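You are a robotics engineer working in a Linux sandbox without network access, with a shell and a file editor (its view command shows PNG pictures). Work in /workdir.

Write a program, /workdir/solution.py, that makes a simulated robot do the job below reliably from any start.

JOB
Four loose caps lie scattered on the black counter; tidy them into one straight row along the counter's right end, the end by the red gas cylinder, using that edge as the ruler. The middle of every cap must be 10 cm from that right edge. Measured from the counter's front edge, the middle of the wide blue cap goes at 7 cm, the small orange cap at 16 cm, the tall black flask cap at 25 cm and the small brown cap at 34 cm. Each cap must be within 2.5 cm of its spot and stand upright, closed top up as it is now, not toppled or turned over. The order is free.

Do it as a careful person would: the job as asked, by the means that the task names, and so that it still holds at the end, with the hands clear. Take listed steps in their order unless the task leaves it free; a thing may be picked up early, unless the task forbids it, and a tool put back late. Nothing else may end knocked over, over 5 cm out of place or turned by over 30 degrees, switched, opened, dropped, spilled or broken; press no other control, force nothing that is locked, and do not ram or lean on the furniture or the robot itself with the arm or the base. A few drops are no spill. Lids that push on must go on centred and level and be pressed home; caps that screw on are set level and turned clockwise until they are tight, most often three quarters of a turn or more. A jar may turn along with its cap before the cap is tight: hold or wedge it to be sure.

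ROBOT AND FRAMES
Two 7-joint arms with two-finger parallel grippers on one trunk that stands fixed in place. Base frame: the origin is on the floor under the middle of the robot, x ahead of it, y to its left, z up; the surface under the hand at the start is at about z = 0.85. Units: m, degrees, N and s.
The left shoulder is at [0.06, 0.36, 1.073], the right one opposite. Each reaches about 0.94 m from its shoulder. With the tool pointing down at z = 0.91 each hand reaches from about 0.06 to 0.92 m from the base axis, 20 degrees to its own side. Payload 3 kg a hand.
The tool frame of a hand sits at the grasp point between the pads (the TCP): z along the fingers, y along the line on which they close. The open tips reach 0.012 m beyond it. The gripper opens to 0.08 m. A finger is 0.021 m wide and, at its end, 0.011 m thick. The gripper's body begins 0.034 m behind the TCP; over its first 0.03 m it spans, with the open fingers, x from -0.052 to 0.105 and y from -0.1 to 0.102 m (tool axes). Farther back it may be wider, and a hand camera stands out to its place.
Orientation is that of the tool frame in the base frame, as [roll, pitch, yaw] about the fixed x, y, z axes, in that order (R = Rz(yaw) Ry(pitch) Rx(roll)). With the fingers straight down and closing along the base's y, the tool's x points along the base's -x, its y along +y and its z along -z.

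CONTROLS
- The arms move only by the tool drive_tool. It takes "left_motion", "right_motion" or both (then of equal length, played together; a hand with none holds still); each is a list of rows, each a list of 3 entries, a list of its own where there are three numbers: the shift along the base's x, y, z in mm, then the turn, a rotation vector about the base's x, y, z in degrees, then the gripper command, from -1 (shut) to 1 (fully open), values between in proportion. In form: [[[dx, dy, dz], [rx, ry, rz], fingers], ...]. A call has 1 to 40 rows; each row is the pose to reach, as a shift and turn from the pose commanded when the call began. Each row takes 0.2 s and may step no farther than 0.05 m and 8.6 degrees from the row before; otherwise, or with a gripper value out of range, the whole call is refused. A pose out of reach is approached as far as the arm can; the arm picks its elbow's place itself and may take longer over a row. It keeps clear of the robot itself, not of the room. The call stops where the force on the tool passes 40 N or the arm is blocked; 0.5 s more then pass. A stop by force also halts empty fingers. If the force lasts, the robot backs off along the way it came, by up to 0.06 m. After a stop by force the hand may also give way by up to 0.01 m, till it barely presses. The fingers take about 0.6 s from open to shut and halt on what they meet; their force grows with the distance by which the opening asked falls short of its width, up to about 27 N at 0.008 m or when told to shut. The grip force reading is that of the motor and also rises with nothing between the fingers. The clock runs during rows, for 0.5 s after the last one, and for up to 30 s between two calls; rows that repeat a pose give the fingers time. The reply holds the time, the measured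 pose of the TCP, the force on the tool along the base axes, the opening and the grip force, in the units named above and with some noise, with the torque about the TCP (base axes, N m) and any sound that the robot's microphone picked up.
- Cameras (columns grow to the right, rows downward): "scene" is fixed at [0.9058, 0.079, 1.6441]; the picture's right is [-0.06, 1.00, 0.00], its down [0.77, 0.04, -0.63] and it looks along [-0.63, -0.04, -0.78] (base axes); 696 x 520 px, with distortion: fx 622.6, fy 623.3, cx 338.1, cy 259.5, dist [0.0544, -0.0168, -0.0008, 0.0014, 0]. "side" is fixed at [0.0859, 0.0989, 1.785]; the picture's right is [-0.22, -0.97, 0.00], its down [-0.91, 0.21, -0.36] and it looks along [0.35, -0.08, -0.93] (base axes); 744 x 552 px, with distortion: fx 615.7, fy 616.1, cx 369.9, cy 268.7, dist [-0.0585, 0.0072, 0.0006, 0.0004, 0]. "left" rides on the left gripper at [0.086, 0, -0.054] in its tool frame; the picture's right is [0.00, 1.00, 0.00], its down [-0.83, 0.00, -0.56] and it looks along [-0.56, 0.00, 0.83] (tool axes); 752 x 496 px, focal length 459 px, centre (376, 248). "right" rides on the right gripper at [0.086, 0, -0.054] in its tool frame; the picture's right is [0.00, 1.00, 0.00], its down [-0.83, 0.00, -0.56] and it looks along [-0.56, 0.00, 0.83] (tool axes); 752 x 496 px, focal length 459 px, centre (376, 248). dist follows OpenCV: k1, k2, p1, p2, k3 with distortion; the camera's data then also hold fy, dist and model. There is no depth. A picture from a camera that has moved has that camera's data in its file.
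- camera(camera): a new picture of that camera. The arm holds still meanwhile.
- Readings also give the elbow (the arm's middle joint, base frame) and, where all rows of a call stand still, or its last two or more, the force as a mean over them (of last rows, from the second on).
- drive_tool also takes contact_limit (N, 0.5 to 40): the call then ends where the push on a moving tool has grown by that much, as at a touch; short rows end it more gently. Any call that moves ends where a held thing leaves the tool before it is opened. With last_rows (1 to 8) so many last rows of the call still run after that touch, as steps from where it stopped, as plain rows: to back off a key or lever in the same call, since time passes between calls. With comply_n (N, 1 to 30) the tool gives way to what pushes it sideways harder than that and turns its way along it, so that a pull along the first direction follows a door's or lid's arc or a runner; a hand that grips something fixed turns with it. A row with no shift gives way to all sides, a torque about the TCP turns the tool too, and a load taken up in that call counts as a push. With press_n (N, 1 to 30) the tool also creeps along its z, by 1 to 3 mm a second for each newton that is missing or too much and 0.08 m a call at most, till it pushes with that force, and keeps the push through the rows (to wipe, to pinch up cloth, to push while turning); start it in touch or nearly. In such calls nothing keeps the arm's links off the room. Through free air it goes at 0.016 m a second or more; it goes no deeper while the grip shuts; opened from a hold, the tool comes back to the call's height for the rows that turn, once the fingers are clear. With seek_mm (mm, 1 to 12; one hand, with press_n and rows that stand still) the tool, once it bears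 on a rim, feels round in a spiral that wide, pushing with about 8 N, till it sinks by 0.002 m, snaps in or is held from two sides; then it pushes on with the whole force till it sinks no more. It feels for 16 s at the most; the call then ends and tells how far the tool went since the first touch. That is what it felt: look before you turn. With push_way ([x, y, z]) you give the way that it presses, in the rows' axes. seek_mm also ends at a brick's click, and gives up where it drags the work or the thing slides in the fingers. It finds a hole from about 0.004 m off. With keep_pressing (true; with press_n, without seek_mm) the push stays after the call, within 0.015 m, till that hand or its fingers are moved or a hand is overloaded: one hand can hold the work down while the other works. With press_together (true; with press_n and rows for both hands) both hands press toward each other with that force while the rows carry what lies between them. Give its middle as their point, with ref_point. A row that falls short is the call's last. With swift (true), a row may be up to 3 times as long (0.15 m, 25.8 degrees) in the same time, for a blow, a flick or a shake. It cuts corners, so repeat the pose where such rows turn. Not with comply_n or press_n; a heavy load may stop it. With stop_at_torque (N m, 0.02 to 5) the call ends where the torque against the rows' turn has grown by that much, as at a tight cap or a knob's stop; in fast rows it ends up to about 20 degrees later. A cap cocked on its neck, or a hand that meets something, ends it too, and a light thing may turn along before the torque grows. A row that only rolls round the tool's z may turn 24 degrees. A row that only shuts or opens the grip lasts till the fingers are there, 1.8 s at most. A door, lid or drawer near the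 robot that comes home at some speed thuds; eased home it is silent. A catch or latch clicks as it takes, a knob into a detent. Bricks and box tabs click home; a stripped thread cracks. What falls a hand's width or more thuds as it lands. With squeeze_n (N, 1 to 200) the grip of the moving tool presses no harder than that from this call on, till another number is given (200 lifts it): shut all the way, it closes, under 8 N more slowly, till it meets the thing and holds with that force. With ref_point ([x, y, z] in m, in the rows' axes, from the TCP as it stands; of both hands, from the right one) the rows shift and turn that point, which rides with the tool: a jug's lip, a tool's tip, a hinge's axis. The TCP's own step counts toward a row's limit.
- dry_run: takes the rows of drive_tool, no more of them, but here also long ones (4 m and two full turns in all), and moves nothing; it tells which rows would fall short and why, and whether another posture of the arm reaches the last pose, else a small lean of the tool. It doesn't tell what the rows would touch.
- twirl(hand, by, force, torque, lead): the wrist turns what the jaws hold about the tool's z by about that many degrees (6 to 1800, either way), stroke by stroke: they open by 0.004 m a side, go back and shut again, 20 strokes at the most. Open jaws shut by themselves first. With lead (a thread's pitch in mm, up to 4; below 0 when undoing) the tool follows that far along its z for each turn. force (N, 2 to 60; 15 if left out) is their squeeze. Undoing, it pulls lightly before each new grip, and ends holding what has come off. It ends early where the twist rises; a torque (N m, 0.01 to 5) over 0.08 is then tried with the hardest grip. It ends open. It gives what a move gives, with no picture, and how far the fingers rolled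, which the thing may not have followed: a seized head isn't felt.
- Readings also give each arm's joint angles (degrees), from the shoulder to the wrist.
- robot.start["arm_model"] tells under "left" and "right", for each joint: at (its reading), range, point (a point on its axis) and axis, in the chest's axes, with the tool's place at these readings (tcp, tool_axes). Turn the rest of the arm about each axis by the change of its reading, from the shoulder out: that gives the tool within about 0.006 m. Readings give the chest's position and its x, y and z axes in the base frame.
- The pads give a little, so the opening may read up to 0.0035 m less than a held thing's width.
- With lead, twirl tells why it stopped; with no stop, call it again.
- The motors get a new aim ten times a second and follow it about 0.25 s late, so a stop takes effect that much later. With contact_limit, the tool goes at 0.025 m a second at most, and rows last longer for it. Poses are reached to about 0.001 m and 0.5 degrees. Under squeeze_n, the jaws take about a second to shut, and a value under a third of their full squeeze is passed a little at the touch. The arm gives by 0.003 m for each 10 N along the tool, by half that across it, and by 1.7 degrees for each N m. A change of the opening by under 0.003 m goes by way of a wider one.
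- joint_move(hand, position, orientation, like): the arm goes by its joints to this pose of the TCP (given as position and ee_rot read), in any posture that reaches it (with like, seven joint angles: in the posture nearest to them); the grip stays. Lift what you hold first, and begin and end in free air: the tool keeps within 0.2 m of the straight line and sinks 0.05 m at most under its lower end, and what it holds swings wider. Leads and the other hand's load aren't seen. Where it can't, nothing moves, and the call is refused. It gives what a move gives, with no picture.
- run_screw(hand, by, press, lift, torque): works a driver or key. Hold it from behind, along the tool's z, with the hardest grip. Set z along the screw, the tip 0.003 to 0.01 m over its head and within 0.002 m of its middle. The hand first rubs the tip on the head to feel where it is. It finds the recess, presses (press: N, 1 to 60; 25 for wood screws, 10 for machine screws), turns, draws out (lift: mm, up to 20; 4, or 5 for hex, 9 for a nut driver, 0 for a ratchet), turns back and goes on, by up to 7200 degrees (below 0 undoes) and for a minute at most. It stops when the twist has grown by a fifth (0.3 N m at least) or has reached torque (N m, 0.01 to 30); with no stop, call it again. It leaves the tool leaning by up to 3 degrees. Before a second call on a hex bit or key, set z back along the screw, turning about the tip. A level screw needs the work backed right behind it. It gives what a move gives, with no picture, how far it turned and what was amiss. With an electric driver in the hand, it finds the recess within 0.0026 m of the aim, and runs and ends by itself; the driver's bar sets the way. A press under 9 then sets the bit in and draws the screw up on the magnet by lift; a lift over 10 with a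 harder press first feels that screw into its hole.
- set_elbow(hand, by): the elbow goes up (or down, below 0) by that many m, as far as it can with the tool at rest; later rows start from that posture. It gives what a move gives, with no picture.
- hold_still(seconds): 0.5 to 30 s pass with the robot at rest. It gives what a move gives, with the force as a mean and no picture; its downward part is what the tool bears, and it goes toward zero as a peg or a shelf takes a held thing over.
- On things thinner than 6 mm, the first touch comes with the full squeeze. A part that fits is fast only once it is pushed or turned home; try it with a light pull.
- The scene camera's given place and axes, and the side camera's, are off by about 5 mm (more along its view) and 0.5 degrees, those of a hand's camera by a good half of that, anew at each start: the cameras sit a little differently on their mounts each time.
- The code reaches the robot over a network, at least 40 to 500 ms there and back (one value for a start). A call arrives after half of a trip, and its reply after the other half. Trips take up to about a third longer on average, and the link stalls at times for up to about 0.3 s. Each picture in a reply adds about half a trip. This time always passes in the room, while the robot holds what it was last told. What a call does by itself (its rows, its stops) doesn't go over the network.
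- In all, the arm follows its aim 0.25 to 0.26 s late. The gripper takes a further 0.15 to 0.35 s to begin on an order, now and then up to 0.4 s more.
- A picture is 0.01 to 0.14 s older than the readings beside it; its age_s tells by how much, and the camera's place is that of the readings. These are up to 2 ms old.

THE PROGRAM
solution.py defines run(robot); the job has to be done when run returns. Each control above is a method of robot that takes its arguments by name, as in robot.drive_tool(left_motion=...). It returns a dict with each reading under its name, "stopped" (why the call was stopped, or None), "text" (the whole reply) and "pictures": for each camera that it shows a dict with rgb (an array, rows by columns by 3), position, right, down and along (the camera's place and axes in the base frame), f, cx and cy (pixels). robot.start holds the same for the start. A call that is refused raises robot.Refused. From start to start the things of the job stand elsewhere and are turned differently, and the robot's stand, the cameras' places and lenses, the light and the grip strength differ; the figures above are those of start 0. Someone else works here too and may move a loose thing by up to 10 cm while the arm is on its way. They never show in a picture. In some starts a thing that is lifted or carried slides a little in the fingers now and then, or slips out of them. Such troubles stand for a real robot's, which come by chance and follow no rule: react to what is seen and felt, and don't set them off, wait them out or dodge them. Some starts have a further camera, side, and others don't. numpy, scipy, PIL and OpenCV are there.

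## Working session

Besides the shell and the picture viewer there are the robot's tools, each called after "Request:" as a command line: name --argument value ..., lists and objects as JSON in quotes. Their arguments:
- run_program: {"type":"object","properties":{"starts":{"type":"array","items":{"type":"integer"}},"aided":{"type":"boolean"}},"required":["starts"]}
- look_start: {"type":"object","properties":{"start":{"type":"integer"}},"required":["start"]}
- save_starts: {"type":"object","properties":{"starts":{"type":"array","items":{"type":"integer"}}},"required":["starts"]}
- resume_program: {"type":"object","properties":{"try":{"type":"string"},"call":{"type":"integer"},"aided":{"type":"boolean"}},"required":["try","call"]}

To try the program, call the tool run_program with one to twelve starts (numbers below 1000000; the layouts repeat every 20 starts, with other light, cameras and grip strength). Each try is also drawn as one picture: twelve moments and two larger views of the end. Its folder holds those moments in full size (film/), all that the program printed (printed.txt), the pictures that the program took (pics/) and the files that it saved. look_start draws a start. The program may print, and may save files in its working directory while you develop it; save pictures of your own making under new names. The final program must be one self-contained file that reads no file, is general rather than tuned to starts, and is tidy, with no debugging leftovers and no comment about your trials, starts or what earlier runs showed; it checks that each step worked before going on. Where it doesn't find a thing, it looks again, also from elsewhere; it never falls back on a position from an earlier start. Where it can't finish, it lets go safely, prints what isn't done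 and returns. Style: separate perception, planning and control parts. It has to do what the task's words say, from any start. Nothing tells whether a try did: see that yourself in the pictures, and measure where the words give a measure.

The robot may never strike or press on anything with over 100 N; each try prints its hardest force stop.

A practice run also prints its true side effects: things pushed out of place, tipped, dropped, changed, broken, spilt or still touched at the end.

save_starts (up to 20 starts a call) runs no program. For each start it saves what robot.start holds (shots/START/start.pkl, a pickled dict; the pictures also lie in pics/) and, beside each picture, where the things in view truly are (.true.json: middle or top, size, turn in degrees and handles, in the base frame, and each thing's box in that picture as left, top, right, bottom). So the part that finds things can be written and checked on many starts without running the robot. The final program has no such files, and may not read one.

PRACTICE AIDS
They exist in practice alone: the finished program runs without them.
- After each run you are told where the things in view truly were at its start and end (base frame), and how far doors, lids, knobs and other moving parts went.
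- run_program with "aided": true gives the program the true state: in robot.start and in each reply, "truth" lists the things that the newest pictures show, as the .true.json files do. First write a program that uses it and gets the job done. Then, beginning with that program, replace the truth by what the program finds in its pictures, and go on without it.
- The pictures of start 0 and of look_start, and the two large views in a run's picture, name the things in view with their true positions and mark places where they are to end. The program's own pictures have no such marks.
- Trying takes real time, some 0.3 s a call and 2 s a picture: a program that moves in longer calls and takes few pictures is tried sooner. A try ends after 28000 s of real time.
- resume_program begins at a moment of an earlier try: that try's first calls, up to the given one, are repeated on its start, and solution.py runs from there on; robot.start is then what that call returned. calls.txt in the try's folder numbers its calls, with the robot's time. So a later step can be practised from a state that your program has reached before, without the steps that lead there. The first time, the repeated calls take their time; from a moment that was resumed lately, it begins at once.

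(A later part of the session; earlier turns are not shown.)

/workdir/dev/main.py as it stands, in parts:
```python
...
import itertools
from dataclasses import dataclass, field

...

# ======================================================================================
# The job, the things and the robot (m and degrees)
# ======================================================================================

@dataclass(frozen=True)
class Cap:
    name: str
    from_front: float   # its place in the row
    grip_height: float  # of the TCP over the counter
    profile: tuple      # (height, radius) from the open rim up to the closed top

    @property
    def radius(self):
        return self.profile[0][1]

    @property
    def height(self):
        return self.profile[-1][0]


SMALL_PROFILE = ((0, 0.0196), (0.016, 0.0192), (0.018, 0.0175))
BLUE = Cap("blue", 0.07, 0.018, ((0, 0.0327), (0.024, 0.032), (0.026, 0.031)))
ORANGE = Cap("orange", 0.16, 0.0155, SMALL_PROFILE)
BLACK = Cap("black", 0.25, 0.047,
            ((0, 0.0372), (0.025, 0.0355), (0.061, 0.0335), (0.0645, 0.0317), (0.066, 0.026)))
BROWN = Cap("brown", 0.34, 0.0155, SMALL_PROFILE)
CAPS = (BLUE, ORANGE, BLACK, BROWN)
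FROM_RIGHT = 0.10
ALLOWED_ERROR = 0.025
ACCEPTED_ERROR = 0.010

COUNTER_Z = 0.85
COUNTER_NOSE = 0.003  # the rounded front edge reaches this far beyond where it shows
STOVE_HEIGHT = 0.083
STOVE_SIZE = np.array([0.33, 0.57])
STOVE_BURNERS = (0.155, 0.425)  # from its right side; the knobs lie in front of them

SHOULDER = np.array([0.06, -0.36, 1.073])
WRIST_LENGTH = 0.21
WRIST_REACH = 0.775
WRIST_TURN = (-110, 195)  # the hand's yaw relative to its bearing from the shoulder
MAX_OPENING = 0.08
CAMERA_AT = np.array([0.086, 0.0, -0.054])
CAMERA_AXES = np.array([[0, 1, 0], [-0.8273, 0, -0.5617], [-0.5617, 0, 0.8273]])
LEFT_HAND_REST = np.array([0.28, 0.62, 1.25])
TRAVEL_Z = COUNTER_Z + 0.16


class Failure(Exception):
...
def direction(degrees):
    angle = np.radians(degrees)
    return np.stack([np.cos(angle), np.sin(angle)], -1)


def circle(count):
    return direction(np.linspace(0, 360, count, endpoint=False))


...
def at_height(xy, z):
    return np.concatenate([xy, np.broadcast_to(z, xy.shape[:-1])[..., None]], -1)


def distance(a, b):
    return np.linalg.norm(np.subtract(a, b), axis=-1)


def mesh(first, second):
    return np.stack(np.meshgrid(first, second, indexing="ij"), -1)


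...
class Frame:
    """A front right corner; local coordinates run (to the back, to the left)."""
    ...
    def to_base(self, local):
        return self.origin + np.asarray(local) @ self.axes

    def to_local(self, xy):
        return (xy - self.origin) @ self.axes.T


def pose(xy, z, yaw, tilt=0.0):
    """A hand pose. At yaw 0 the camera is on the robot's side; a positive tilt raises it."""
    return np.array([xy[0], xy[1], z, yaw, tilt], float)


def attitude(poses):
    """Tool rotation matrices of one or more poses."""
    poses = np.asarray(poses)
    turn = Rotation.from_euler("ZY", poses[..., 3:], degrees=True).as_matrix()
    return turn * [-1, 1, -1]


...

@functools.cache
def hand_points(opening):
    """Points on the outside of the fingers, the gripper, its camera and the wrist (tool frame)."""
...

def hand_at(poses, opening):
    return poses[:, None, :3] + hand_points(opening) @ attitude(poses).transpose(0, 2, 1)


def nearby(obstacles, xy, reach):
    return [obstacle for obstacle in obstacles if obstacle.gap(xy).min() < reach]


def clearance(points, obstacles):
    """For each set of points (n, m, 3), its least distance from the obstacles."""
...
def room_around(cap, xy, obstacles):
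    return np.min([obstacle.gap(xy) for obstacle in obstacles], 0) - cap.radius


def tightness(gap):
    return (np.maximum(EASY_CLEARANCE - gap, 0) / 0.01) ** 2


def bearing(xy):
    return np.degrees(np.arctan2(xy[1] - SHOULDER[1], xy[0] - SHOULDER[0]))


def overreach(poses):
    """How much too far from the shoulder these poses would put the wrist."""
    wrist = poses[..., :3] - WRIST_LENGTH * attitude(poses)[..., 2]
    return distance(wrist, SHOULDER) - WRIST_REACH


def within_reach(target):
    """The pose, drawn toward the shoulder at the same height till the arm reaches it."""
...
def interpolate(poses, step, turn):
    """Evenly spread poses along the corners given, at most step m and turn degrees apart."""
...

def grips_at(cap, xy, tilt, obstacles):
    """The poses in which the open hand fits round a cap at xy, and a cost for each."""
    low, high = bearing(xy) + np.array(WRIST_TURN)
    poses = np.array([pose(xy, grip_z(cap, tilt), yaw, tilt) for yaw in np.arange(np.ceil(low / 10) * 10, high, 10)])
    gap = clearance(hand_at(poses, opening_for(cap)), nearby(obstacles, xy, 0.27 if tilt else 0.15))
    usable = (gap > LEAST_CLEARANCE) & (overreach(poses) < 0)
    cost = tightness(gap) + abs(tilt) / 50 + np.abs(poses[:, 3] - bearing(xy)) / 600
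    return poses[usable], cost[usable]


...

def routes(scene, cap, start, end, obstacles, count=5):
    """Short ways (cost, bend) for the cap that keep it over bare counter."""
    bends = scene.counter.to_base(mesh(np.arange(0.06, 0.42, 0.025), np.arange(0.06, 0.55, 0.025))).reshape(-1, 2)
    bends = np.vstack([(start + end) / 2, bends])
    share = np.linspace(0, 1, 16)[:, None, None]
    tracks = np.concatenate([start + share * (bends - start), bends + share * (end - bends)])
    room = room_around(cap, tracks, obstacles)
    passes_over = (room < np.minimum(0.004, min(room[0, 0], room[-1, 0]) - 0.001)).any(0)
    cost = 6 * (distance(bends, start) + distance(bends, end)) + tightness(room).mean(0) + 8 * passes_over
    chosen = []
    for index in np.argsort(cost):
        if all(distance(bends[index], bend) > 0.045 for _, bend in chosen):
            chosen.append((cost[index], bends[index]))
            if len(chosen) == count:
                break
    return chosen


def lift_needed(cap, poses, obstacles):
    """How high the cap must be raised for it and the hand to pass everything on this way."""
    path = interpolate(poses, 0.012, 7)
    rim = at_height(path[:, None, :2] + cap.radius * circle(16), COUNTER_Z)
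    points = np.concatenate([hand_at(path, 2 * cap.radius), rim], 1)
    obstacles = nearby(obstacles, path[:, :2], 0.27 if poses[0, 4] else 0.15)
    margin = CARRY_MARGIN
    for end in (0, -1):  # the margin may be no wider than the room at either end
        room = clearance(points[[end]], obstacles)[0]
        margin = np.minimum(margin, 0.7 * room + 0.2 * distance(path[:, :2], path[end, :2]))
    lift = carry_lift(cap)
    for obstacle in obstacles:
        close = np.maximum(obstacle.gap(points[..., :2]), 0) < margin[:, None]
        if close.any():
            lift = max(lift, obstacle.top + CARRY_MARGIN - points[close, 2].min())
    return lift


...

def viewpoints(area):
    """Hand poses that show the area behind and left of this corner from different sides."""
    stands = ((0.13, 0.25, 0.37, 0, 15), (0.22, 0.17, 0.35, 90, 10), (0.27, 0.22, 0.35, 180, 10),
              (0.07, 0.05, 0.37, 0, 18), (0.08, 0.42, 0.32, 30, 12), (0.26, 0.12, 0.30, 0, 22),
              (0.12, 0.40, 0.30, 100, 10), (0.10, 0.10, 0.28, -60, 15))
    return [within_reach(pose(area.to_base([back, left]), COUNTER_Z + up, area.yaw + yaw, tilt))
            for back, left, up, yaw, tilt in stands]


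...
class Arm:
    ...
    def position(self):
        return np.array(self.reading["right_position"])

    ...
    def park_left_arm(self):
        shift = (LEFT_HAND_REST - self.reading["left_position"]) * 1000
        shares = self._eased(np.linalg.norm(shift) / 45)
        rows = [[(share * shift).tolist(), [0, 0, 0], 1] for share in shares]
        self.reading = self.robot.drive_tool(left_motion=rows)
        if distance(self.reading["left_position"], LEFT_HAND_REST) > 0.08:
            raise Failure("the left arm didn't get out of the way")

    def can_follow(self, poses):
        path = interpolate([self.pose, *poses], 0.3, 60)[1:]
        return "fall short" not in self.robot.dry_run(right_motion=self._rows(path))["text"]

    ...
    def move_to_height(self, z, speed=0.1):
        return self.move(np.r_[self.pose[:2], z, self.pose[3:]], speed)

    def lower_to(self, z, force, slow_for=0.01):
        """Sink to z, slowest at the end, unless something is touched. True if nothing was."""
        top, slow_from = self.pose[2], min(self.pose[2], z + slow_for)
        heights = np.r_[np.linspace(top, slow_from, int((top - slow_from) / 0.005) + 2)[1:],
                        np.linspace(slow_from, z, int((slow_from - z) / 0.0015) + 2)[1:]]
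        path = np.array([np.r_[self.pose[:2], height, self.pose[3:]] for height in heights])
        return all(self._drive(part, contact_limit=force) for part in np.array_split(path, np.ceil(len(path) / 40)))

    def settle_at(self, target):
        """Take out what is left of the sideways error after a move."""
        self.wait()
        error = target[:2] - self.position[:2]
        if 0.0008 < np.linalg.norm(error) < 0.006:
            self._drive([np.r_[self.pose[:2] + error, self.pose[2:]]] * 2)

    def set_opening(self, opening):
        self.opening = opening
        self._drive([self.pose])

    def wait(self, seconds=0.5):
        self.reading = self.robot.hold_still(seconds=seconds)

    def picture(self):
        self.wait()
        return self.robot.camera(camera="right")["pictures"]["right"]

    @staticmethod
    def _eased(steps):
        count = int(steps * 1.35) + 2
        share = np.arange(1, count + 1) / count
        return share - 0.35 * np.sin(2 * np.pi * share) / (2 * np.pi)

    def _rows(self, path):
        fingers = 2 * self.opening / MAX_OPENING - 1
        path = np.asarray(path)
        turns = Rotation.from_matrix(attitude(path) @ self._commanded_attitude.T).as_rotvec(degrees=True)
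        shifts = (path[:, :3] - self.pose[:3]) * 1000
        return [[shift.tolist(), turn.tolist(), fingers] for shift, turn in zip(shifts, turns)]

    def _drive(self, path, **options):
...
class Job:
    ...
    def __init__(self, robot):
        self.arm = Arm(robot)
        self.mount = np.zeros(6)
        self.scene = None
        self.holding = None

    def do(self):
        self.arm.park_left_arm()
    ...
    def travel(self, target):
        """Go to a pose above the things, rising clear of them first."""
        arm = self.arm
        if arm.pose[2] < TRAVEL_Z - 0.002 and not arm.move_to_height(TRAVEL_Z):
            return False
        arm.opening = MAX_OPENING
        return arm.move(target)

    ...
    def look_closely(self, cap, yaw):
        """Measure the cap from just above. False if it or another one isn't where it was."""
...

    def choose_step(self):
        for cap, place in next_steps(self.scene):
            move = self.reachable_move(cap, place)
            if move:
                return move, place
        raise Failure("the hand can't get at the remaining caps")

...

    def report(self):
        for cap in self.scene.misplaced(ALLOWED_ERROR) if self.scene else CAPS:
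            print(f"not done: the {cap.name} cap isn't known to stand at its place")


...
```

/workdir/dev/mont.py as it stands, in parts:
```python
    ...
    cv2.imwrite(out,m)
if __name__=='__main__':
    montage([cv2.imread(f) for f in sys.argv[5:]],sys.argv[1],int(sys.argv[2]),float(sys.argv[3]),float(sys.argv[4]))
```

```bash
cd /workdir && python3 - <<'EOF'
s=open('dev/main.py').read()

# ---------- geometry ----------
s=s.replace('''def pose(xy, z, yaw, tilt=0.0):''','''@dataclass(frozen=True, eq=False)
class Stance:
    """How a cap rests: where its middle is, and how far and where to its closed top is tipped."""
    xy: np.ndarray
    lean: float = UPRIGHT
    heading: float = 0.0


def tipping(heading_and_lean):
    return Rotation.from_euler("ZY", heading_and_lean, degrees=True).as_matrix()


def rings(cap, stance, count=72):
    """Points (ring, point, xyz) on the cap's outside, from the open rim to the closed top."""
    points = np.array([at_height(radius * circle(count), z - cap.height / 2) for z, radius in cap.profile])
    points = points @ tipping([stance.heading, stance.lean]).T
    return points + [*stance.xy, COUNTER_Z - points[..., 2].min()]


def pose(xy, z, yaw, tilt=0.0):''')
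s=s.replace('''    poses = np.asarray(poses)
    turn = Rotation.from_euler("ZY", poses[..., 3:], degrees=True).as_matrix()
    return turn * [-1, 1, -1]''','''    return tipping(poses[..., 3:]) * [-1, 1, -1]''')
s=s.replace('''FROM_RIGHT = 0.10
''','''UPRIGHT, LYING, UPSIDE_DOWN = 0, 90, 180
FROM_RIGHT = 0.10
''')
s=s.replace("from dataclasses import dataclass, field","from collections import Counter\nfrom dataclasses import dataclass, field, replace")

a=s.index("# ======================================================================================\n# Planning")
b=s.index("def viewpoints(area):")
plan='''# ======================================================================================
# Planning
# ======================================================================================

LEVEL_TILTS = [(tilt, tilt) for tilt in (0, -12, -25, 16, 32)]  # when taking and when setting down
TIPPING_TILTS = [pair[::way] for pair in ((-40, 50), (-32, 58), (-32, 50), (-25, 46)) for way in (1, -1)]
LEAST_CLEARANCE = 0.003
EASY_CLEARANCE = 0.025
CARRY_MARGIN = 0.012


@dataclass
class Obstacle:
    """An upright block or cylinder that stands on the counter."""
    frame: Frame
    top: float
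    half_size: tuple = (0, 0)
    radius: float = 0.0

    def gap(self, xy):
        beyond = np.maximum(np.abs(self.frame.to_local(xy)) - self.half_size, 0)
        return np.hypot(beyond[..., 0], beyond[..., 1]) - self.radius


@dataclass
class Move:
    """One cap taken from the first pose to the last, by way of the others and raised by lift."""
    cap: Cap
    poses: np.ndarray
    lift: float
    cost: float

    @property
    def place(self):
        return self.poses[-1, :2]


@dataclass
class Scene:
    counter: Frame
    fixtures: list
    stances: dict = field(default_factory=dict)  # as last seen
    lost: frozenset = frozenset()                # the caps that the latest search didn't find

    def goal(self, cap):
        return self.counter.to_base([cap.from_front, FROM_RIGHT])

    def in_place(self, cap, tolerance=ACCEPTED_ERROR):
        return (cap not in self.lost and self.stances[cap].lean == UPRIGHT
                and distance(self.stances[cap].xy, self.goal(cap)) < tolerance)

    def to_move(self):
        return [cap for cap in CAPS if cap not in self.lost and not self.in_place(cap)]

    def with_cap_at(self, cap, xy):
        return replace(self, stances={**self.stances, cap: Stance(xy)})

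    def obstacles_for(self, cap):
        return self.fixtures + [cap_obstacle(*item) for item in self.stances.items() if item[0] is not cap]


def cap_obstacle(cap, stance):
    frame = Frame(stance.xy, stance.heading)
    if stance.lean == LYING:
        return Obstacle(frame, COUNTER_Z + 2 * cap.radius, half_size=(cap.height / 2, cap.radius))
    return Obstacle(frame, COUNTER_Z + cap.height, radius=cap.radius)


def stove_obstacles(stove):
    def part(local, height, **shape):
        return Obstacle(Frame(stove.to_base(local), stove.yaw), COUNTER_Z + height, **shape)

    parts = [part(STOVE_SIZE / 2, STOVE_HEIGHT + 0.002, half_size=STOVE_SIZE / 2 + 0.003)]
    for across in STOVE_BURNERS:
        parts.append(part([0.173, across], 0.125, radius=0.1))
        parts.append(part([-0.012, across + 0.012], 0.08, half_size=(0.014, 0.024)))
    return parts


def hose_obstacles(points):
    return [Obstacle(Frame(np.array([x, y]), 0), z + 0.003, radius=0.015) for x, y, z in points]


def opening_for(cap):
    return min(MAX_OPENING, 2 * cap.radius + 0.018)


def grip_height(cap, tilt):
    """How high to hold a standing cap, with the finger tips off the counter and the palm off the cap."""
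    cos, sin = direction(abs(tilt))
    return max(cap.grip_height, 0.012 * cos + 0.0105 * sin + 0.003, cap.height - (0.031 - cap.radius * sin) / cos)


def carry_lift(cap):
    """Low enough for a cap that slips out to land as it stood, and clear of the finger tips."""
    return max(0.025, cap.height - cap.grip_height + 0.018)


'''
h0=s.index("@functools.cache\ndef hand_points"); h1=s.index("def grips_at(")
plan+=s[h0:h1]
plan+='''def poses_round(xy, height, tilt):
    return np.array([pose(xy, COUNTER_Z + height, yaw, tilt) for yaw in range(-120, 300, 10)])


def grip_costs(cap, poses, obstacles):
    """How awkward each pose is for the open hand; infinite where it doesn't fit or reach."""
    turn = poses[:, 3] - bearing(poses)
    usable = (turn > WRIST_TURN[0]) & (turn < WRIST_TURN[1]) & (overreach(poses) < 0)
    gap = np.zeros(len(poses))
    if usable.any():
        points = hand_at(poses[usable], opening_for(cap))
        gap[usable] = clearance(points, nearby(obstacles, poses)) * (points[0, :, 2].min() > COUNTER_Z + 0.0025)
    return np.where(gap > LEAST_CLEARANCE, tightness(gap) + np.abs(turn) / 600, np.inf)


def grips(cap, stance, end, first, last, obstacles):
    """Poses and their costs to take the cap with the first tilt and set it down with the last.

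    The cap turns with the tilt. The end of a lying cap that the hand leans over comes up.
    """
    if stance.lean == LYING:
        below, beside = cap.radius, grip_height(cap, 90 - abs(first))
        takes = np.array([pose(stance.xy + (beside - cap.height / 2) * direction(toward), COUNTER_Z + below,
                               toward + 180 * (first < 0), first)
                          for toward in stance.heading % 360 + 180 * np.arange(-4, 3)])
        wrong_end = first * direction(takes[:, 3]) @ direction(stance.heading) < 0
    else:
        below, beside = grip_height(cap, first), cap.radius
        takes, wrong_end = poses_round(stance.xy, below, first), False
    take_cost = grip_costs(cap, takes, obstacles) + 12 * wrong_end
    puts = poses_round(end, direction(abs(last - first)) @ [below, beside], last)
    if not np.isfinite(take_cost).any():
        return takes, take_cost, puts, np.zeros(len(puts))
    put_cost = grip_costs(cap, puts, obstacles)
    if stance.lean == UPSIDE_DOWN:  # leave room for the second quarter turn
        put_cost += grip_costs(cap, poses_round(end, cap.radius, first), obstacles)
    return takes, take_cost, puts, put_cost


def grip_pairs(cap, stance, end, obstacles, count):
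    """The best clearly different pairs of poses to carry an upright cap, or to tip a fallen one."""
    pairs = []
    for first, last in LEVEL_TILTS if stance.lean == UPRIGHT else TIPPING_TILTS:
        takes, take_cost, puts, put_cost = grips(cap, stance, end, first, last, obstacles)
        tilt_cost = (first / 20) ** 2 if first == last else (90 - abs(last - first)) / 8
        cost = tilt_cost + take_cost[:, None] + put_cost + np.abs(takes[:, None, 3] - puts[:, 3]) / 150
        while np.isfinite(cost).any():
            i, j = np.unravel_index(np.argmin(cost), cost.shape)
            pairs.append((cost[i, j], takes[i], puts[j]))
            cost[np.ix_(np.abs(takes[:, 3] - takes[i, 3]) < 45, np.abs(puts[:, 3] - puts[j, 3]) < 45)] = np.inf
    return sorted(pairs, key=lambda pair: pair[0])[:count]


'''
r0=s.index("def routes("); r1=s.index("def lift_needed(")
plan+=s[r0:r1]
plan+='''def lift_needed(cap, stance, poses, obstacles):
    """How high the cap must be raised for it and the hand to pass everything on this way."""
    path = interpolate(poses, 0.012, 7)
    held = (rings(cap, stance, 16)[[0, -2]].reshape(-1, 3) - poses[0, :3]) @ attitude(poses[0])
    points = np.concatenate([hand_at(path, 2 * cap.radius), carried(held, path)], 1)
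    obstacles = nearby(obstacles, path)
    margin = CARRY_MARGIN
    for end in (0, -1):  # the margin may be no wider than the room at either end
        room = clearance(points[[end]], obstacles)[0]
        margin = np.minimum(margin, 0.7 * room + 0.2 * distance(path[:, :2], path[end, :2]))
    lift = carry_lift(cap)
    for obstacle in obstacles:
        close = np.maximum(obstacle.gap(points[..., :2]), 0) < margin[:, None]
        if close.any():
            lift = max(lift, obstacle.top + CARRY_MARGIN - points[close, 2].min())
    return lift


def moves_to(scene, cap, end, count=3):
    """Ways to bring the cap to end, best first; none if it or that place is hemmed in."""
    stance, obstacles = scene.stances[cap], scene.obstacles_for(cap)
    if room_around(cap, end, obstacles) < 0.006:
        return []
    ways = routes(scene, cap, stance.xy, end, obstacles)
    moves = []
    for grip_cost, take, put in grip_pairs(cap, stance, end, obstacles, count):
        best = Move(cap, None, 0, np.inf)
        for way_cost, bend in ways:
            if grip_cost + way_cost >= best.cost:
                break
            share = distance(stance.xy, bend) / (distance(stance.xy, bend) + distance(bend, end) + 1e-9)
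            poses = np.array([take, np.r_[bend, (take + share * (put - take))[2:]], put])
            lift = lift_needed(cap, stance, poses, obstacles)
            cost = grip_cost + way_cost + 150 * (lift - carry_lift(cap))
            if cost < best.cost:
                best = Move(cap, poses, lift, cost)
        moves.append(best)
    return sorted(moves, key=lambda move: move.cost)


def spare_places(scene, cap, count=3):
    """Roomy places, off the row and near the cap, at which to set it aside."""
    places = scene.counter.to_base(mesh(np.arange(0.06, 0.4, 0.02), np.arange(0.06, 0.55, 0.02))).reshape(-1, 2)
    row = [cap_obstacle(other, Stance(scene.goal(other))) for other in CAPS if other is not cap]
    room = room_around(cap, places, scene.obstacles_for(cap) + row)
    away = distance(places, scene.stances[cap].xy)
    merit = np.where((room > 0.012) & (away > 0.04), np.minimum(room, 0.06) - 0.08 * away, -np.inf)
    return spread_out(places, merit, count)


def tipping_places(scene, cap, count=2):
    """Places near a fallen cap, and far from the edges, with room for the slanted hand."""
    places = scene.counter.to_base(mesh(np.arange(0.08, 0.36, 0.02), np.arange(0.08, 0.5, 0.02))).reshape(-1, 2)
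    room = room_around(cap, places, scene.obstacles_for(cap))
    away = distance(places, scene.stances[cap].xy)
    return spread_out(places, np.where(room > 0.02, np.minimum(room, 0.08) - 0.1 * away, -np.inf), count)


def spread_out(places, merit, count):
    chosen = []
    while len(chosen) < count and np.isfinite(merit).any():
        chosen.append(places[np.argmax(merit)])
        merit = np.where(distance(places, chosen[-1]) < 0.08, -np.inf, merit)
    return chosen


def best_move(scene, cap):
    """The best move that takes an upright cap home or a fallen one a quarter turn on, if any."""
    places = [scene.goal(cap)] if scene.stances[cap].lean == UPRIGHT else tipping_places(scene, cap)
    moves = [move for place in places for move in moves_to(scene, cap, place)]
    return min(moves, key=lambda move: move.cost, default=None)


def ranked_orders(scene):
    """(cost of finishing the row, move to begin with) for each cap that can be moved, best first."""
    stuck_cost = 30  # for each cap that no straight sequence of moves gets home

    @functools.cache
    def ranking(done):
        state = functools.reduce(lambda state, cap: state.with_cap_at(cap, scene.goal(cap)), done, scene)
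        moves = filter(None, (best_move(state, cap) for cap in state.to_move()))
        options = [(move.cost + ranking(done | {move.cap})[0][0], move) for move in moves]
        return sorted(options, key=lambda option: option[0]) or [(stuck_cost * len(state.to_move()), None)]

    return ranking(frozenset())


def next_steps(scene):
    """Steps (cap, place) to take now, best first. A cap goes aside only if that clearly helps."""
    options = ranked_orders(scene)
    if options[0][0] > 4 * len(scene.to_move()) + 5:
        for cap, stance in scene.stances.items():
            if stance.lean == UPRIGHT and cap not in scene.lost:
                for place in spare_places(scene, cap):
                    for move in moves_to(scene, cap, place)[:1]:
                        rest = ranked_orders(scene.with_cap_at(cap, place))[0][0]
                        options.append((3 + move.cost + rest, move))
    options.sort(key=lambda option: option[0])
    return [(move.cap, move.place) for cost, move in options
            if move and (cost <= options[0][0] + 20 or move.cap in scene.to_move())]


'''
plan=plan.replace('''def hand_at(poses, opening):
    return poses[:, None, :3] + hand_points(opening) @ attitude(poses).transpose(0, 2, 1)


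def nearby(obstacles, xy, reach):
    return [obstacle for obstacle in obstacles if obstacle.gap(xy).min() < reach]
''','''def carried(points, poses):
    """Points of the tool frame in the base frame, for each pose."""
    return poses[:, None, :3] + points @ attitude(poses).transpose(0, 2, 1)


def hand_at(poses, opening):
    return carried(hand_points(opening), poses)


def nearby(obstacles, poses):
    reach = 0.27 if poses[:, 4].any() else 0.15
    return [obstacle for obstacle in obstacles if obstacle.gap(poses[:, :2]).min() < reach]
''')
plan=plan.replace("np.arctan2(xy[1] - SHOULDER[1], xy[0] - SHOULDER[0])","np.arctan2(xy[..., 1] - SHOULDER[1], xy[..., 0] - SHOULDER[0])")
s=s[:a]+plan+s[b:]
open('dev/main.py','w').write(s)
EOF
cat > dev/tplan.py <<'EOF'
import sys,time; sys.path.insert(0,'dev')
from main import *
np.set_printoptions(precision=3,suppress=True,linewidth=200)
def scene(o=(.3,-.2)):
    c=Frame(np.array(o),0.); st=Frame(c.to_base([.187,.28]),-2.)
    return Scene(c,stove_obstacles(st)+hose_obstacles([(*c.to_base([.46,v]),.89) for v in np.arange(0,.28,.02)]),{k:Stance(c.to_base(v)) for k,v in {BROWN:[.2,.19],BLUE:[.09,.21],BLACK:[.07,.33],ORANGE:[.08,.44]}.items()})
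def after(st,m):
    d=m.poses[-1,4]-m.poses[0,4]
    if d==0: return Stance(m.place)
    ax=tipping([st.heading,st.lean])[:,2]; ax=attitude(m.poses[-1])@attitude(m.poses[0]).T@ax
    if abs(ax[2])>.7: return Stance(m.place,0 if ax[2]>0 else 180)
    return Stance(m.place,90,np.degrees(np.arctan2(ax[1],ax[0])))
def play(s,verbose=True):
    n=0;out=[]
    while s.to_move() and n<10:
        t=time.time(); st=next_steps(s)
        if not st: return None
        cap,pl=st[0]; m=moves_to(s,cap,pl,6)[0]; n+=1
        g=clearance(hand_at(m.poses[[0,-1]],opening_for(cap)),s.obstacles_for(cap))
        out.append((cap.name,round(m.lift,3),round(g.min(),3),m.poses[0,4]))
        if verbose: print(cap.name,s.stances[cap].lean,s.counter.to_local(m.poses[:,:2]).ravel(),'z',m.poses[[0,-1],2]-.85,m.poses[:,3],m.poses[[0,-1],4],'lift %.3f cost %.1f'%(m.lift,m.cost),g,'%.1fs'%(time.time()-t))
        s=replace(s,stances={**s.stances,cap:after(s.stances[cap],m)})
    return out if not s.to_move() else None
if __name__=='__main__':
    for o in((.25,-.15),(.35,-.25)): play(scene(o)); print()
    for cap,loc,lean,h in((ORANGE,[.115,.265],90,129),(BLACK,[.16,.2],90,40),(ORANGE,[.115,.265],180,0),(BLUE,[.07,.13],180,0),(BLACK,[.16,.2],180,40)):
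        s=scene()
        for c in CAPS:
            if c is not ORANGE: s=s.with_cap_at(c,s.goal(c))
        s.stances[cap]=Stance(s.counter.to_base(loc),lean,h); play(s); print()
EOF
python3 dev/tplan.py
```

```text
blue 0 [0.09  0.21  0.08  0.155 0.07  0.1  ] z [0.018 0.018] [60. 60. 60.] [0. 0.] lift 0.026 cost 0.7 [0.032 0.093] 7.8s
brown 0 [0.2   0.19  0.27  0.145 0.34  0.1  ] z [0.015 0.015] [50. 45. 40.] [0. 0.] lift 0.025 cost 1.1 [0.029 0.024] 3.1s
black 0 [0.07  0.33  0.135 0.235 0.25  0.1  ] z [0.047 0.047] [40. 40. 40.] [0. 0.] lift 0.037 cost 1.8 [0.033 0.042] 1.1s
orange 0 [0.08 0.44 0.12 0.27 0.16 0.1 ] z [0.017 0.017] [220. 195. 170.] [16. 16.] lift 0.025 cost 4.1 [0.021 0.019] 0.5s

blue 0 [0.09  0.21  0.08  0.155 0.07  0.1  ] z [0.018 0.018] [60. 60. 60.] [0. 0.] lift 0.026 cost 0.8 [0.032 0.093] 7.3s
brown 0 [0.2   0.19  0.27  0.145 0.34  0.1  ] z [0.015 0.015] [50. 45. 40.] [0. 0.] lift 0.025 cost 1.1 [0.029 0.024] 2.7s
black 0 [0.07  0.33  0.135 0.235 0.25  0.1  ] z [0.047 0.047] [30. 30. 30.] [0. 0.] lift 0.037 cost 1.8 [0.049 0.05 ] 1.1s
orange 0 [0.08 0.44 0.12 0.27 0.16 0.1 ] z [0.017 0.017] [220. 195. 170.] [16. 16.] lift 0.025 cost 4.1 [0.021 0.019] 0.4s

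orange 90 [0.109 0.273 0.06  0.26  0.08  0.34 ] z [0.02  0.021] [129.     97.313  50.   ] [ 50. -32.] lift 0.040 cost 8.4 [0.006 0.025] 0.6s
orange 0 [0.08 0.34 0.12 0.22 0.16 0.1 ] z [0.017 0.017] [200. 200. 200.] [16. 16.] lift 0.025 cost 3.1 [0.028 0.019] 0.3s

black 90 [0.142 0.185 0.19  0.18  0.22  0.16 ] z [0.037 0.057] [220. 175. 130.] [ 50. -40.] lift 0.037 cost 16.0 [0.009 0.027] 21.4s
black 180 [0.22 0.16 0.22 0.12 0.22 0.08] z [0.062 0.037] [-40. -40. -40.] [ 50. -40.] lift 0.037 cost 0.8 [0.043 0.034] 3.0s
black 90 [0.238 0.065 0.22  0.08  0.22  0.08 ] z [0.037 0.057] [-40. -40. -40.] [ 50. -40.] lift 0.037 cost 0.2 [0.024 0.036] 1.8s
orange 0 [0.08  0.44  0.085 0.41  0.16  0.1  ] z [0.017 0.017] [220.    214.777 160.   ] [16. 16.] lift 0.025 cost 5.0 [0.021 0.014] 1.1s
black 0 [0.22  0.08  0.26  0.085 0.25  0.1  ] z [0.047 0.047] [20. 20. 20.] [0. 0.] lift 0.037 cost 0.7 [0.025 0.057] 0.5s

orange 180 [0.115 0.265 0.098 0.263 0.08  0.26 ] z [0.019 0.025] [160. 160. 160.] [ 46. -25.] lift 0.025 cost 5.4 [0.04 0.01] 0.7s
orange 90 [0.071 0.263 0.085 0.21  0.08  0.26 ] z [0.02  0.021] [160. 110.  60.] [ 50. -32.] lift 0.025 cost 2.5 [0.061 0.027] 0.7s
orange 0 [0.08 0.26 0.12 0.18 0.16 0.1 ] z [0.017 0.017] [190. 190. 190.] [16. 16.] lift 0.025 cost 2.6 [0.027 0.019] 0.3s

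blue 180 [0.07  0.13  0.075 0.125 0.08  0.12 ] z [0.019 0.033] [100. 100. 100.] [ 50. -40.] lift 0.026 cost 0.4 [0.028 0.026] 1.4s
blue 90 [0.079 0.126 0.08  0.12  0.08  0.12 ] z [0.033 0.019] [100. 100. 100.] [ 58. -32.] lift 0.026 cost 0.4 [0.02  0.026] 1.1s
orange 0 [0.08 0.44 0.16 0.11 0.16 0.1 ] z [0.017 0.017] [220.    200.572 200.   ] [16. 16.] lift 0.025 cost 4.0 [0.021 0.019] 0.9s
blue 0 [0.08  0.12  0.075 0.11  0.07  0.1  ] z [0.018 0.018] [30. 30. 30.] [0. 0.] lift 0.026 cost 0.2 [0.029 0.046] 0.2s

black 180 [0.16 0.2  0.19 0.18 0.22 0.16] z [0.062 0.045] [-50. -50. -50.] [ 50. -32.] lift 0.037 cost 2.8 [0.024 0.015] 2.1s
black 90 [0.235 0.142 0.22  0.12  0.22  0.08 ] z [0.037 0.057] [-50. -50. -50.] [ 50. -40.] lift 0.037 cost 0.7 [0.027 0.055] 1.7s
orange 0 [0.08  0.44  0.085 0.41  0.16  0.1  ] z [0.017 0.017] [220.    214.777 160.   ] [16. 16.] lift 0.025 cost 5.0 [0.021 0.014] 1.2s
black 0 [0.22  0.08  0.26  0.085 0.25  0.1  ] z [0.047 0.047] [20. 20. 20.] [0. 0.] lift 0.037 cost 0.7 [0.025 0.057] 0.5s
```

```bash
cd /workdir && python3 - <<'EOF'
s=open('dev/main.py').read()
a=s.index("def next_steps(scene):"); b=s.index("def viewpoints(area):")
s=s[:a]+'''def next_steps(scene):
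    """Steps (cap, place) to take now, best first. A cap goes aside only if that clearly helps."""
    options = list(ranked_orders(scene))
    direct_cost = options[0][0]
    if direct_cost > 4 * len(scene.to_move()) + 5:
        standing = [cap for cap in CAPS if cap not in scene.lost and scene.stances[cap].lean == UPRIGHT]
        asides = [move for cap in standing for place in spare_places(scene, cap)
                  for move in moves_to(scene, cap, place)[:1]]
        for move in asides:
            cost = 3 + move.cost + ranked_orders(scene.with_cap_at(move.cap, move.place))[0][0]
            if cost < direct_cost:
                options.append((cost, move))
    return [(move.cap, move.place) for _, move in sorted(options, key=lambda option: option[0]) if move]


'''+s[b:]

s=s.replace('''        path = np.asarray(path)
        turns = Rotation.from_matrix(attitude(path) @ self._commanded_attitude.T).as_rotvec(degrees=True)
''','''        path = np.asarray(path)
        turns = Rotation.from_matrix(attitude(path) @ self._commanded_attitude.T).as_rotvec(degrees=True)
        beyond_half_turn = turns[:, 2] * (path[:, 3] - self.pose[3]) < -90 ** 2
        turns[beyond_half_turn] *= 1 - 360 / np.linalg.norm(turns[beyond_half_turn], axis=1, keepdims=True)
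''')
a=s.index("    def set_opening(self, opening):"); b=s.index("    def wait(self")
s=s[:a]+'''    def set_opening(self, opening):
        self.opening = opening
        self._drive([self.pose])

    def grip(self):
        """Shut on a thing, then ask for little less than its width, so that the fingers
        don't snap shut and flick it over if it slips. Gives the width."""
        self.set_opening(0)
        self.set_opening(max(self.width - SQUEEZE, 0))
        return self.width

    @property
    def holds_something(self):
        return self.width > self.opening + SQUEEZE / 4

'''+s[b:]
s=s.replace("MAX_OPENING = 0.08\n","MAX_OPENING = 0.08\nSQUEEZE = 0.0055  # by how much the opening asked falls short of a held cap's width\n")
s=s.replace("TRAVEL_Z = COUNTER_Z + 0.16\n","TRAVEL_Z = COUNTER_Z + 0.16\nHOVER_Z = COUNTER_Z + 0.10\n")

a=s.index("    def choose_step(self):"); b=s.index("    def report(self):")
s=s[:a]+'''    def choose_move(self):
        """The best move within reach; after a failed try, another grip and then another cap."""
        steps = sorted(next_steps(self.scene), key=lambda step: self.failures[step[0]] // 3)
        for cap, place in steps:
            moves = moves_to(self.scene, cap, place, count=6)
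            moves = [move for move in moves if move.cost < moves[0].cost + 3]
            first = self.failures[cap] % len(moves)
            for move in moves[first:] + moves[:first]:
                above = np.r_[move.poses[0, :2], TRAVEL_Z, move.poses[0, 3:]]
                if self.arm.can_follow([above, *move.poses]):
                    return move
        return None

    def attempt(self, move):
        """Try the move once, ending with the hand empty. Gives what went wrong, if anything."""
        cap, planned = move.cap, self.scene.stances[move.cap]
        if not self.look_closely(cap, move.poses[0, 3]):
            self.failures[cap] += 1
            return "or a neighbour isn't as expected"
        move.poses[0, :2] += self.scene.stances[cap].xy - planned.xy
        if not self.take(cap, move.poses[0]):
            self.failures[cap] += 1
            problem = "wasn't gripped"
        else:
            problem = self.carry(move)
        self.let_go()
        return problem

    def take(self, cap, grip):
        arm = self.arm
        arm.opening = opening_for(cap)
        if not arm.move(np.r_[grip[:2], HOVER_Z, grip[3:]], 0.1):
            return False
        arm.settle_at(grip)
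        if not arm.lower_to(grip[2], force=6, slow_for=0.005) and arm.pose[2] > grip[2] + 0.004:
            return False
        self.holding = cap, grip[2]
        return -0.01 < arm.grip() - 2 * cap.radius < 0.003

    def carry(self, move):
        """Carry the gripped cap along and stand it on the counter. Gives what went wrong, if anything."""
        arm, raised = self.arm, move.poses + [0, 0, move.lift, 0, 0]
        if not self.follow(raised):
            return "slipped or was stopped on the way"
        self.holding = move.cap, move.poses[-1, 2]
        if self.set_down() > 0.012:
            self.holding = move.cap, move.poses[0, 2]
            self.follow(raised[::-1])
            return "met something at its new place"
        self.scene = self.scene.with_cap_at(move.cap, move.place)
        self.release()
        return None

    def follow(self, poses):
        width = self.arm.width
        return all(self.arm.move(target, 0.08) and self.arm.width > width - 0.003 for target in poses)

    def set_down(self):
        """Lower the held cap till it touches. Gives how much higher than expected that was."""
        arm, (_, z) = self.arm, self.holding
        for _ in range(2):  # a touch well above the counter is tried once more
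            if arm.pose[2] < z + 0.002 or arm.lower_to(z - 0.0005, force=4, slow_for=0.012):
                break
        return arm.pose[2] - z

    def release(self):
        self.arm.set_opening(opening_for(self.holding[0]))
        self.holding = None

    def let_go(self):
        """Set down gently whatever is held, open, and rise straight up."""
        if self.holding:
            if self.arm.holds_something:
                self.set_down()
            self.release()
        if self.arm.pose[2] < TRAVEL_Z:
            self.arm.move_to_height(TRAVEL_Z)

'''+s[b:]
s=s.replace("        self.holding = None\n\n    def do(self):","        self.holding = None  # the cap in the fingers, and the hand's height at which it stands\n        self.failures = Counter()\n\n    def do(self):")
open('dev/main.py','w').write(s)
EOF
cat > dev/exp_tip.py <<'EOF'

# ---- experiment: tip caps over and back with the truth, saving pictures ----
import pickle
def run(robot):
    job=Job(robot); arm=job.arm; arm.park_left_arm(); log=open('log.txt','w'); data=[]
    np.set_printoptions(precision=3,suppress=True,linewidth=200)
    P=lambda *a: print(*a,file=log,flush=True)
    O=np.array([t for t in robot.start['truth'] if t['name']=='right counter end'][0]['top'][:2])-[.2,.13]
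    c=Frame(O,0.); st=Frame(c.to_base([.187,.28]),-2.)
    job.scene=Scene(c,stove_obstacles(st)+hose_obstacles([(*c.to_base([.46,v]),.89) for v in np.arange(0,.28,.02)]),{k:Stance(c.to_base(v)) for k,v in {BROWN:[.2,.19],BLUE:[.09,.21],BLACK:[.07,.33],ORANGE:[.08,.44]}.items()})
    rng=np.random.default_rng(int(robot.start['right_position'][0]*1e4))
    def shot(target,tag,cap):
        job.travel(np.r_[target[:2],max(target[2],TRAVEL_Z),target[3:]])
        if target[2]<TRAVEL_Z: arm.move(target,.1)
        arm.wait(); r=robot.camera(camera='right'); s=job.scene.stances[cap]
        T=[t for t in r['truth'] if t['name'] in('lid','flask cup') and abs(max(t['size'])-2*cap.radius)<.003 and distance(t['centre'][:2],s.xy)<.07]
        t=min(T,key=lambda t:distance(t['centre'][:2],s.xy)) if T else None
        if t:
            job.scene.stances[cap]=Stance(np.array(t['centre'][:2]),round(t['tilt']/90)*90,s.heading)
        data.append(dict(pic=r['pictures']['right'],tag=tag,cap=cap.name,O=O,truth=t,stances={k.name:(v.xy,v.lean,v.heading) for k,v in job.scene.stances.items()}))
        return t
    def shots(cap,full):
        V=viewpoints(c)
        t=shot(V[0],'view0',cap); P('  truth',t,'predicted heading',job.scene.stances[cap].heading)
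        if full:
            shot(V[1],'view1',cap); shot(V[2],'view2',cap)
        s=job.scene.stances[cap]
        for k in range(2 if s.lean==LYING else 1):
            yaw=(s.heading+180*k+60)%360-60 if s.lean==LYING else rng.uniform(-20,200)
            shot(within_reach(pose(s.xy,HOVER_Z,yaw)),'close',cap)
        arm.move_to_height(TRAVEL_Z)
        pickle.dump(data,open('data.pkl','wb'))
    def do(cap,stance,places):
        sc=replace(job.scene,stances={**job.scene.stances,cap:stance})
        moves=sorted([m for p in places for m in moves_to(sc,cap,p,6)],key=lambda m:m.cost)
        for m in moves:
            above=np.r_[m.poses[0,:2],TRAVEL_Z,m.poses[0,3:]]
            if arm.can_follow([above,*m.poses]): break
            P('  unreachable',m.poses[[0,-1]].ravel(),robot.dry_run(right_motion=arm._rows(interpolate([arm.pose,above,*m.poses],.3,60)[1:]))['text'][:200])
        else: P('no move',cap.name); return False
        real=job.scene.stances[cap]
        P(cap.name,real.lean,m.poses[[0,-1]].ravel(),'lift',m.lift,'cost',m.cost)
        job.travel(above); ok=job.take(cap,m.poses[0]); P('  take',ok,arm.width,arm.reading['right_gripper_force'],arm.position-m.poses[0,:3],arm.reading['right_joint angles'],arm.reading['stopped'])
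        pr=job.carry(m) if ok else 'nogrip'; P('  carry',pr,arm.width,arm.position-m.poses[-1,:3],arm.reading['right_joint angles'],arm.reading['stopped']); at=arm.position[:2]; job.let_go()
        ax=attitude(m.poses[-1])@attitude(m.poses[0]).T@tipping([real.heading,real.lean])[:,2]
        job.scene.stances[cap]=Stance(at,real.lean,np.degrees(np.arctan2(ax[1],ax[0]))) if not pr else replace(real,xy=at)
        return True
    for cap in SEQ:
        for n in range(7):
            s=job.scene.stances[cap]
            if s.lean==UPRIGHT and n>0: break
            fake=replace(s,lean=UPSIDE_DOWN) if s.lean==UPRIGHT else replace(s,heading=s.heading+180) if n==1 else s
            if not do(cap,fake,tipping_places(job.scene,cap)): break
            shots(cap,n<2)
        s=job.scene.stances[cap]
        if s.lean!=UPRIGHT: break
        do(cap,s,[job.scene.goal(cap)]); shot(viewpoints(c)[0],'view0',cap)
    pickle.dump(data,open('data.pkl','wb'))
EOF
(cat dev/main.py dev/exp_tip.py; echo "SEQ=[BROWN,BLUE,BLACK]") > solution.py; python3 -c "import solution"
```

```text
(no output)
```

Request:
run_program --starts '[0]' --aided true

```text
start 0: the program ran to its end; ended at 652 s after 290 calls; force stops 0; side effects: none; picture: runs/010_start0/film.png
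truly, at the start (base frame, m): lid middle [0.45, 0.04, 0.859], turned -90.0 degrees; right counter end top [0.45, -0.02, 0.85], turned -90.0 degrees; flask cup middle [0.32, 0.18, 0.883], turned -90.0 degrees; lid middle [0.33, 0.29, 0.859], turned -90.0 degrees; lid middle [0.34, 0.06, 0.863], turned -90.0 degrees; right pan support middle [0.615, 0.279, 0.953], turned -92.0 degrees; right burner knob middle [0.437, 0.297, 0.906], turned to 0.0 degrees (shut 0.0, open 165.0); gas stove middle [0.609, 0.406, 0.906], turned -92.0 degrees; left pan support middle [0.623, 0.549, 0.953], turned -92.0 degrees; gas hose middle [0.729, -0.189, 0.743]
truly, at the end (base frame, m): lid middle [0.591, -0.05, 0.859], turned -38.0 degrees; right counter end top [0.45, -0.02, 0.85], turned -90.0 degrees; flask cup middle [0.31, 0.166, 0.886], turned -121.0 degrees; lid middle [0.33, 0.29, 0.859], turned -90.0 degrees; lid middle [0.319, -0.051, 0.863], turned -100.0 degrees; right burner knob middle [0.437, 0.297, 0.906], turned to 0.0 degrees (shut 0.0, open 165.0); right pan support middle [0.615, 0.279, 0.953], turned -92.0 degrees; gas stove middle [0.609, 0.406, 0.906], turned -92.0 degrees
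truly, parts that move: right burner knob turns from 0 (shut) to 165 (open) degrees: 0 at the start, 0 to 0 on the way, 0 at the end; right pantry cupboard door turns from 0 (shut) to 108 (open) degrees: 0 at the start, 0 to 0 on the way, 0 at the end; gas regulator switch turns from 0 (shut) to 90 (open) degrees: 90 at the start, 90 to 90 on the way, 90 at the end
```

```bash
cd /workdir; cut -c1-260 runs/010_start0/log.txt
```

```text
brown 0 [  0.45    0.04    0.869 -60.     46.      0.47    0.01    0.875 -60.    -25.   ] lift 0.025 cost 7.614957197290758
  take True 0.0383 16.9 [ 0.001 -0.002 -0.   ] [22.2, 23.2, 13.9, 124.3, 60.5, 48.0, 46.6] None
  carry None 0.0574 [ 0.    -0.001  0.001] [85.9, 27.1, -39.3, 121.4, -9.7, 45.7, 115.9] None
  truth {'name': 'lid', 'centre': [0.457, 0.039, 0.859], 'size': [0.039, 0.039, 0.018], 'yaw': 142.0, 'tilt': 180, 'foot_top_z': [0.85, 0.868]} predicted heading 120.00000000000001
brown 180 [  0.457   0.039   0.869 -60.     46.      0.47    0.01    0.875 -60.    -25.   ] lift 0.025 cost 7.588338328152789
  take True 0.0379 16.6 [0. 0. 0.] [75.3, 31.4, -44.0, 121.5, 79.9, 68.8, 40.0] None
  carry None 0.0565 [0.    0.001 0.   ] [112.2, 50.4, -67.3, 119.7, 29.3, 50.6, 89.6] None
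  truth {'name': 'lid', 'centre': [0.474, -0.025, 0.859], 'size': [0.039, 0.039, 0.018], 'yaw': 97.0, 'tilt': 180, 'foot_top_z': [0.85, 0.868]} predicted heading -59.99999999999999
brown 180 [  0.474  -0.025   0.869 -60.     50.      0.47   -0.03    0.872 -60.    -32.   ] lift 0.025 cost 1.5632153209781616
  take True 0.0379 16.7 [-0.  0.  0.] [77.5, 37.2, -56.1, 123.7, 83.1, 82.7, 32.3] None
  carry None 0.0572 [ 0.     0.001 -0.   ] [119.9, 67.1, -75.7, 123.0, 42.2, 56.0, 79.8] None
  truth {'name': 'lid', 'centre': [0.476, -0.033, 0.87], 'size': [0.039, 0.039, 0.018], 'yaw': 30.0, 'tilt': 90, 'foot_top_z': [0.845, 0.894]} predicted heading -59.99999999999999
brown 90 [  0.481  -0.042   0.87  -60.     50.      0.47   -0.03    0.871 -60.    -32.   ] lift 0.025 cost 1.3971994597572068
  take True 0.0383 16.8 [ 0.001 -0.    -0.   ] [80.8, 43.5, -63.2, 123.1, 85.7, 90.1, 30.9] None
  carry None 0.0571 [-0.    -0.001  0.001] [122.2, 76.1, -79.4, 122.6, 51.6, 61.5, 74.2] None
  truth {'name': 'lid', 'centre': [0.469, -0.029, 0.859], 'size': [0.039, 0.039, 0.018], 'yaw': -38.0, 'tilt': 0, 'foot_top_z': [0.85, 0.868]} predicted heading -59.999999999999986
brown 0 [ 0.469 -0.029  0.865 30.     0.     0.59  -0.05   0.865 30.     0.   ] lift 0.025 cost 0.7523636671060586
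  take True 0.0387 17.1 [-0.     0.001 -0.001] [102.1, 34.1, -61.7, 129.4, 45.9, 42.7, -22.2] None
  carry None 0.0575 [ 0.     0.    -0.001] [81.0, 44.4, -55.2, 110.3, 46.9, 51.2, -28.7] None
blue 0 [  0.34    0.06    0.869  40.    -32.      0.33    0.03    0.883 -40.     58.   ] lift 0.026 cost 1.2339333540721484
  take True 0.0641 17.1 [ 0. -0.  0.] [136.6, 42.0, -65.1, 139.0, 109.1, 15.3, -59.8] None
  carry None 0.0801 [-0.     0.     0.002] [95.7, 34.5, -61.3, 130.8, 80.3, 92.4, 25.3] None
  truth {'name': 'lid', 'centre': [0.328, 0.037, 0.883], 'size': [0.066, 0.065, 0.026], 'yaw': -130.0, 'tilt': 90, 'foot_top_z': [0.837, 0.929]} predicted heading -39.99999999999999
blue 90 [  0.323   0.041   0.883 -40.    -32.      0.33    0.03    0.874 -40.     50.   ] lift 0.026 cost 1.9423386423244056
  take False 0.0801 0.0 [ 0.    -0.     0.007] [-36.3, -48.6, 103.9, 135.4, 24.1, 45.2, 89.9] stopped in row 14 (right hand): the force on the tool changed by as much as was asked; the commanded pose now lies on the row's line, as far along as the tool got
  carry nogrip 0.0801 [-0.007  0.011  0.016] [-36.3, -48.6, 103.9, 135.4, 24.1, 45.2, 89.9] stopped in row 14 (right hand): the force on the tool changed by as much as was asked; the commanded pose now lies on the row's line, as far along as the tool got
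  truth {'name': 'lid', 'centre': [0.328, 0.037, 0.883], 'size': [0.066, 0.065, 0.026], 'yaw': -130.0, 'tilt': 90, 'foot_top_z': [0.837, 0.929]} predicted heading -39.99999999999999
blue 90 [  0.332   0.033   0.883 -40.     58.      0.33    0.03    0.869  30.    -32.   ] lift 0.026 cost 0.9619437673998026
  take True 0.0646 16.8 [0. 0. 0.] [-22.0, 35.1, 61.0, 135.0, 36.4, 47.9, 47.8] None
  carry None 0.0799 [-0.001  0.     0.003] [10.8, 10.8, 39.3, 144.6, -104.3, 16.7, 118.2] None
  truth {'name': 'lid', 'centre': [0.328, 0.03, 0.863], 'size': [0.066, 0.065, 0.026], 'yaw': -100.0, 'tilt': 0, 'foot_top_z': [0.85, 0.876]} predicted heading -168.26715622995067
blue 0 [ 0.328  0.03   0.868 50.     0.     0.32  -0.05   0.868 50.     0.   ] lift 0.026 cost 0.491589134212255
  take True 0.0645 16.6 [0.001 0.    0.001] [38.8, 8.9, 16.0, 142.7, -4.6, 28.8, 8.3] None
  carry None 0.08 [-0. -0. -0.] [35.2, -0.3, 14.8, 155.6, 0.7, 24.7, -1.0] None
  unreachable [  0.32    0.18    0.912 150.     50.      0.33    0.15    0.895 150.    -32.   ] right hand would fall short: row 4, 5 (row 4: the arm would meet the other arm; short by 0.096 m and 0.0 degrees; another posture of the arm reaches the last pose)
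black 0 [  0.32    0.18    0.912 200.     50.      0.33    0.15    0.895 150.    -32.   ] lift 0.037000000000000005 cost 3.5089353976029596
  take True 0.0724 16.5 [ 0.    -0.002  0.001] [41.5, 19.4, 29.1, 126.9, -97.1, 43.2, -51.3] None
  carry None 0.0799 [0.    0.001 0.002] [14.5, 28.3, 42.6, 119.4, 18.6, 44.2, -110.3] None
  truth {'name': 'flask cup', 'centre': [0.31, 0.166, 0.886], 'size': [0.074, 0.072, 0.066], 'yaw': -121.0, 'tilt': 90, 'foot_top_z': [0.838, 0.934]} predicted heading -29.999999999999996
  unreachable [  0.289   0.178   0.887 150.     50.      0.33    0.15    0.907  70.    -40.   ] right hand would fall short: row 1, 2, 3 (row 1: the arm would meet the other arm; short by 0.002 m and 4.0 degrees; another posture of the arm reaches the last pos
  unreachable [  0.289   0.178   0.887 150.     50.      0.33    0.15    0.907  20.    -40.   ] right hand would fall short: row 1, 2, 3 (row 1: the arm would meet the other arm; short by 0.002 m and 4.0 degrees; another posture of the arm reaches the last pos
  unreachable [  0.293   0.176   0.887 150.     58.      0.33    0.15    0.903  60.    -32.   ] right hand would fall short: row 1, 2, 3 (row 1: the arm would meet the other arm; short by 0.003 m and 11.0 degrees; another posture of the arm reaches the last po
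  unreachable [  0.285   0.181   0.887 -30.    -40.      0.33    0.15    0.912 120.     50.   ] right hand would fall short: row 5, 6, 9 (row 5: the arm would meet the other arm; short by 0.096 m and 0.0 degrees; another posture of the arm reaches the last pos
  unreachable [  0.281   0.183   0.887 -30.    -32.      0.33    0.15    0.917 120.     58.   ] right hand would fall short: row 5, 6, 9 (row 5: the arm would meet the other arm; short by 0.045 m and 0.0 degrees; no clear posture reaches the last pose from her
  unreachable [  0.293   0.176   0.887 150.     58.      0.33    0.15    0.903 150.    -32.   ] right hand would fall short: row 1, 2, 3 (row 1: the arm would meet the other arm; short by 0.003 m and 11.0 degrees; another posture of the arm reaches the last po
  unreachable [  0.285   0.181   0.887 -30.    -40.      0.47    0.01    0.912 -30.     50.   ] right hand would fall short: row 5, 6 (row 5: the arm would meet the other arm; short by 0.096 m and 0.0 degrees; another posture of the arm reaches the last pose)
  unreachable [  0.289   0.178   0.887 150.     50.      0.47    0.01    0.907 130.    -40.   ] right hand would fall short: row 1, 2, 3 (row 1: the arm would meet the other arm; short by 0.002 m and 4.0 degrees; another posture of the arm reaches the last pos
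  unreachable [  0.281   0.183   0.887 -30.    -32.      0.47    0.01    0.917 -50.     58.   ] right hand would fall short: row 5 (row 5: the arm would meet the other arm; short by 0.045 m and 0.0 degrees; another posture of the arm reaches the last pose)
  unreachable [  0.289   0.178   0.887 150.     50.      0.47    0.01    0.907  80.    -40.   ] right hand would fall short: row 1, 2, 3 (row 1: the arm would meet the other arm; short by 0.002 m and 4.0 degrees; another posture of the arm reaches the last pos
  unreachable [  0.293   0.176   0.887 150.     58.      0.47    0.01    0.903 150.    -32.   ] right hand would fall short: row 1, 2, 3 (row 1: the arm would meet the other arm; short by 0.003 m and 11.0 degrees; another posture of the arm reaches the last po
  unreachable [  0.293   0.176   0.887 150.     58.      0.47    0.01    0.903 100.    -32.   ] right hand would fall short: row 1, 2, 3 (row 1: the arm would meet the other arm; short by 0.003 m and 11.0 degrees; another posture of the arm reaches the last po
no move black
```

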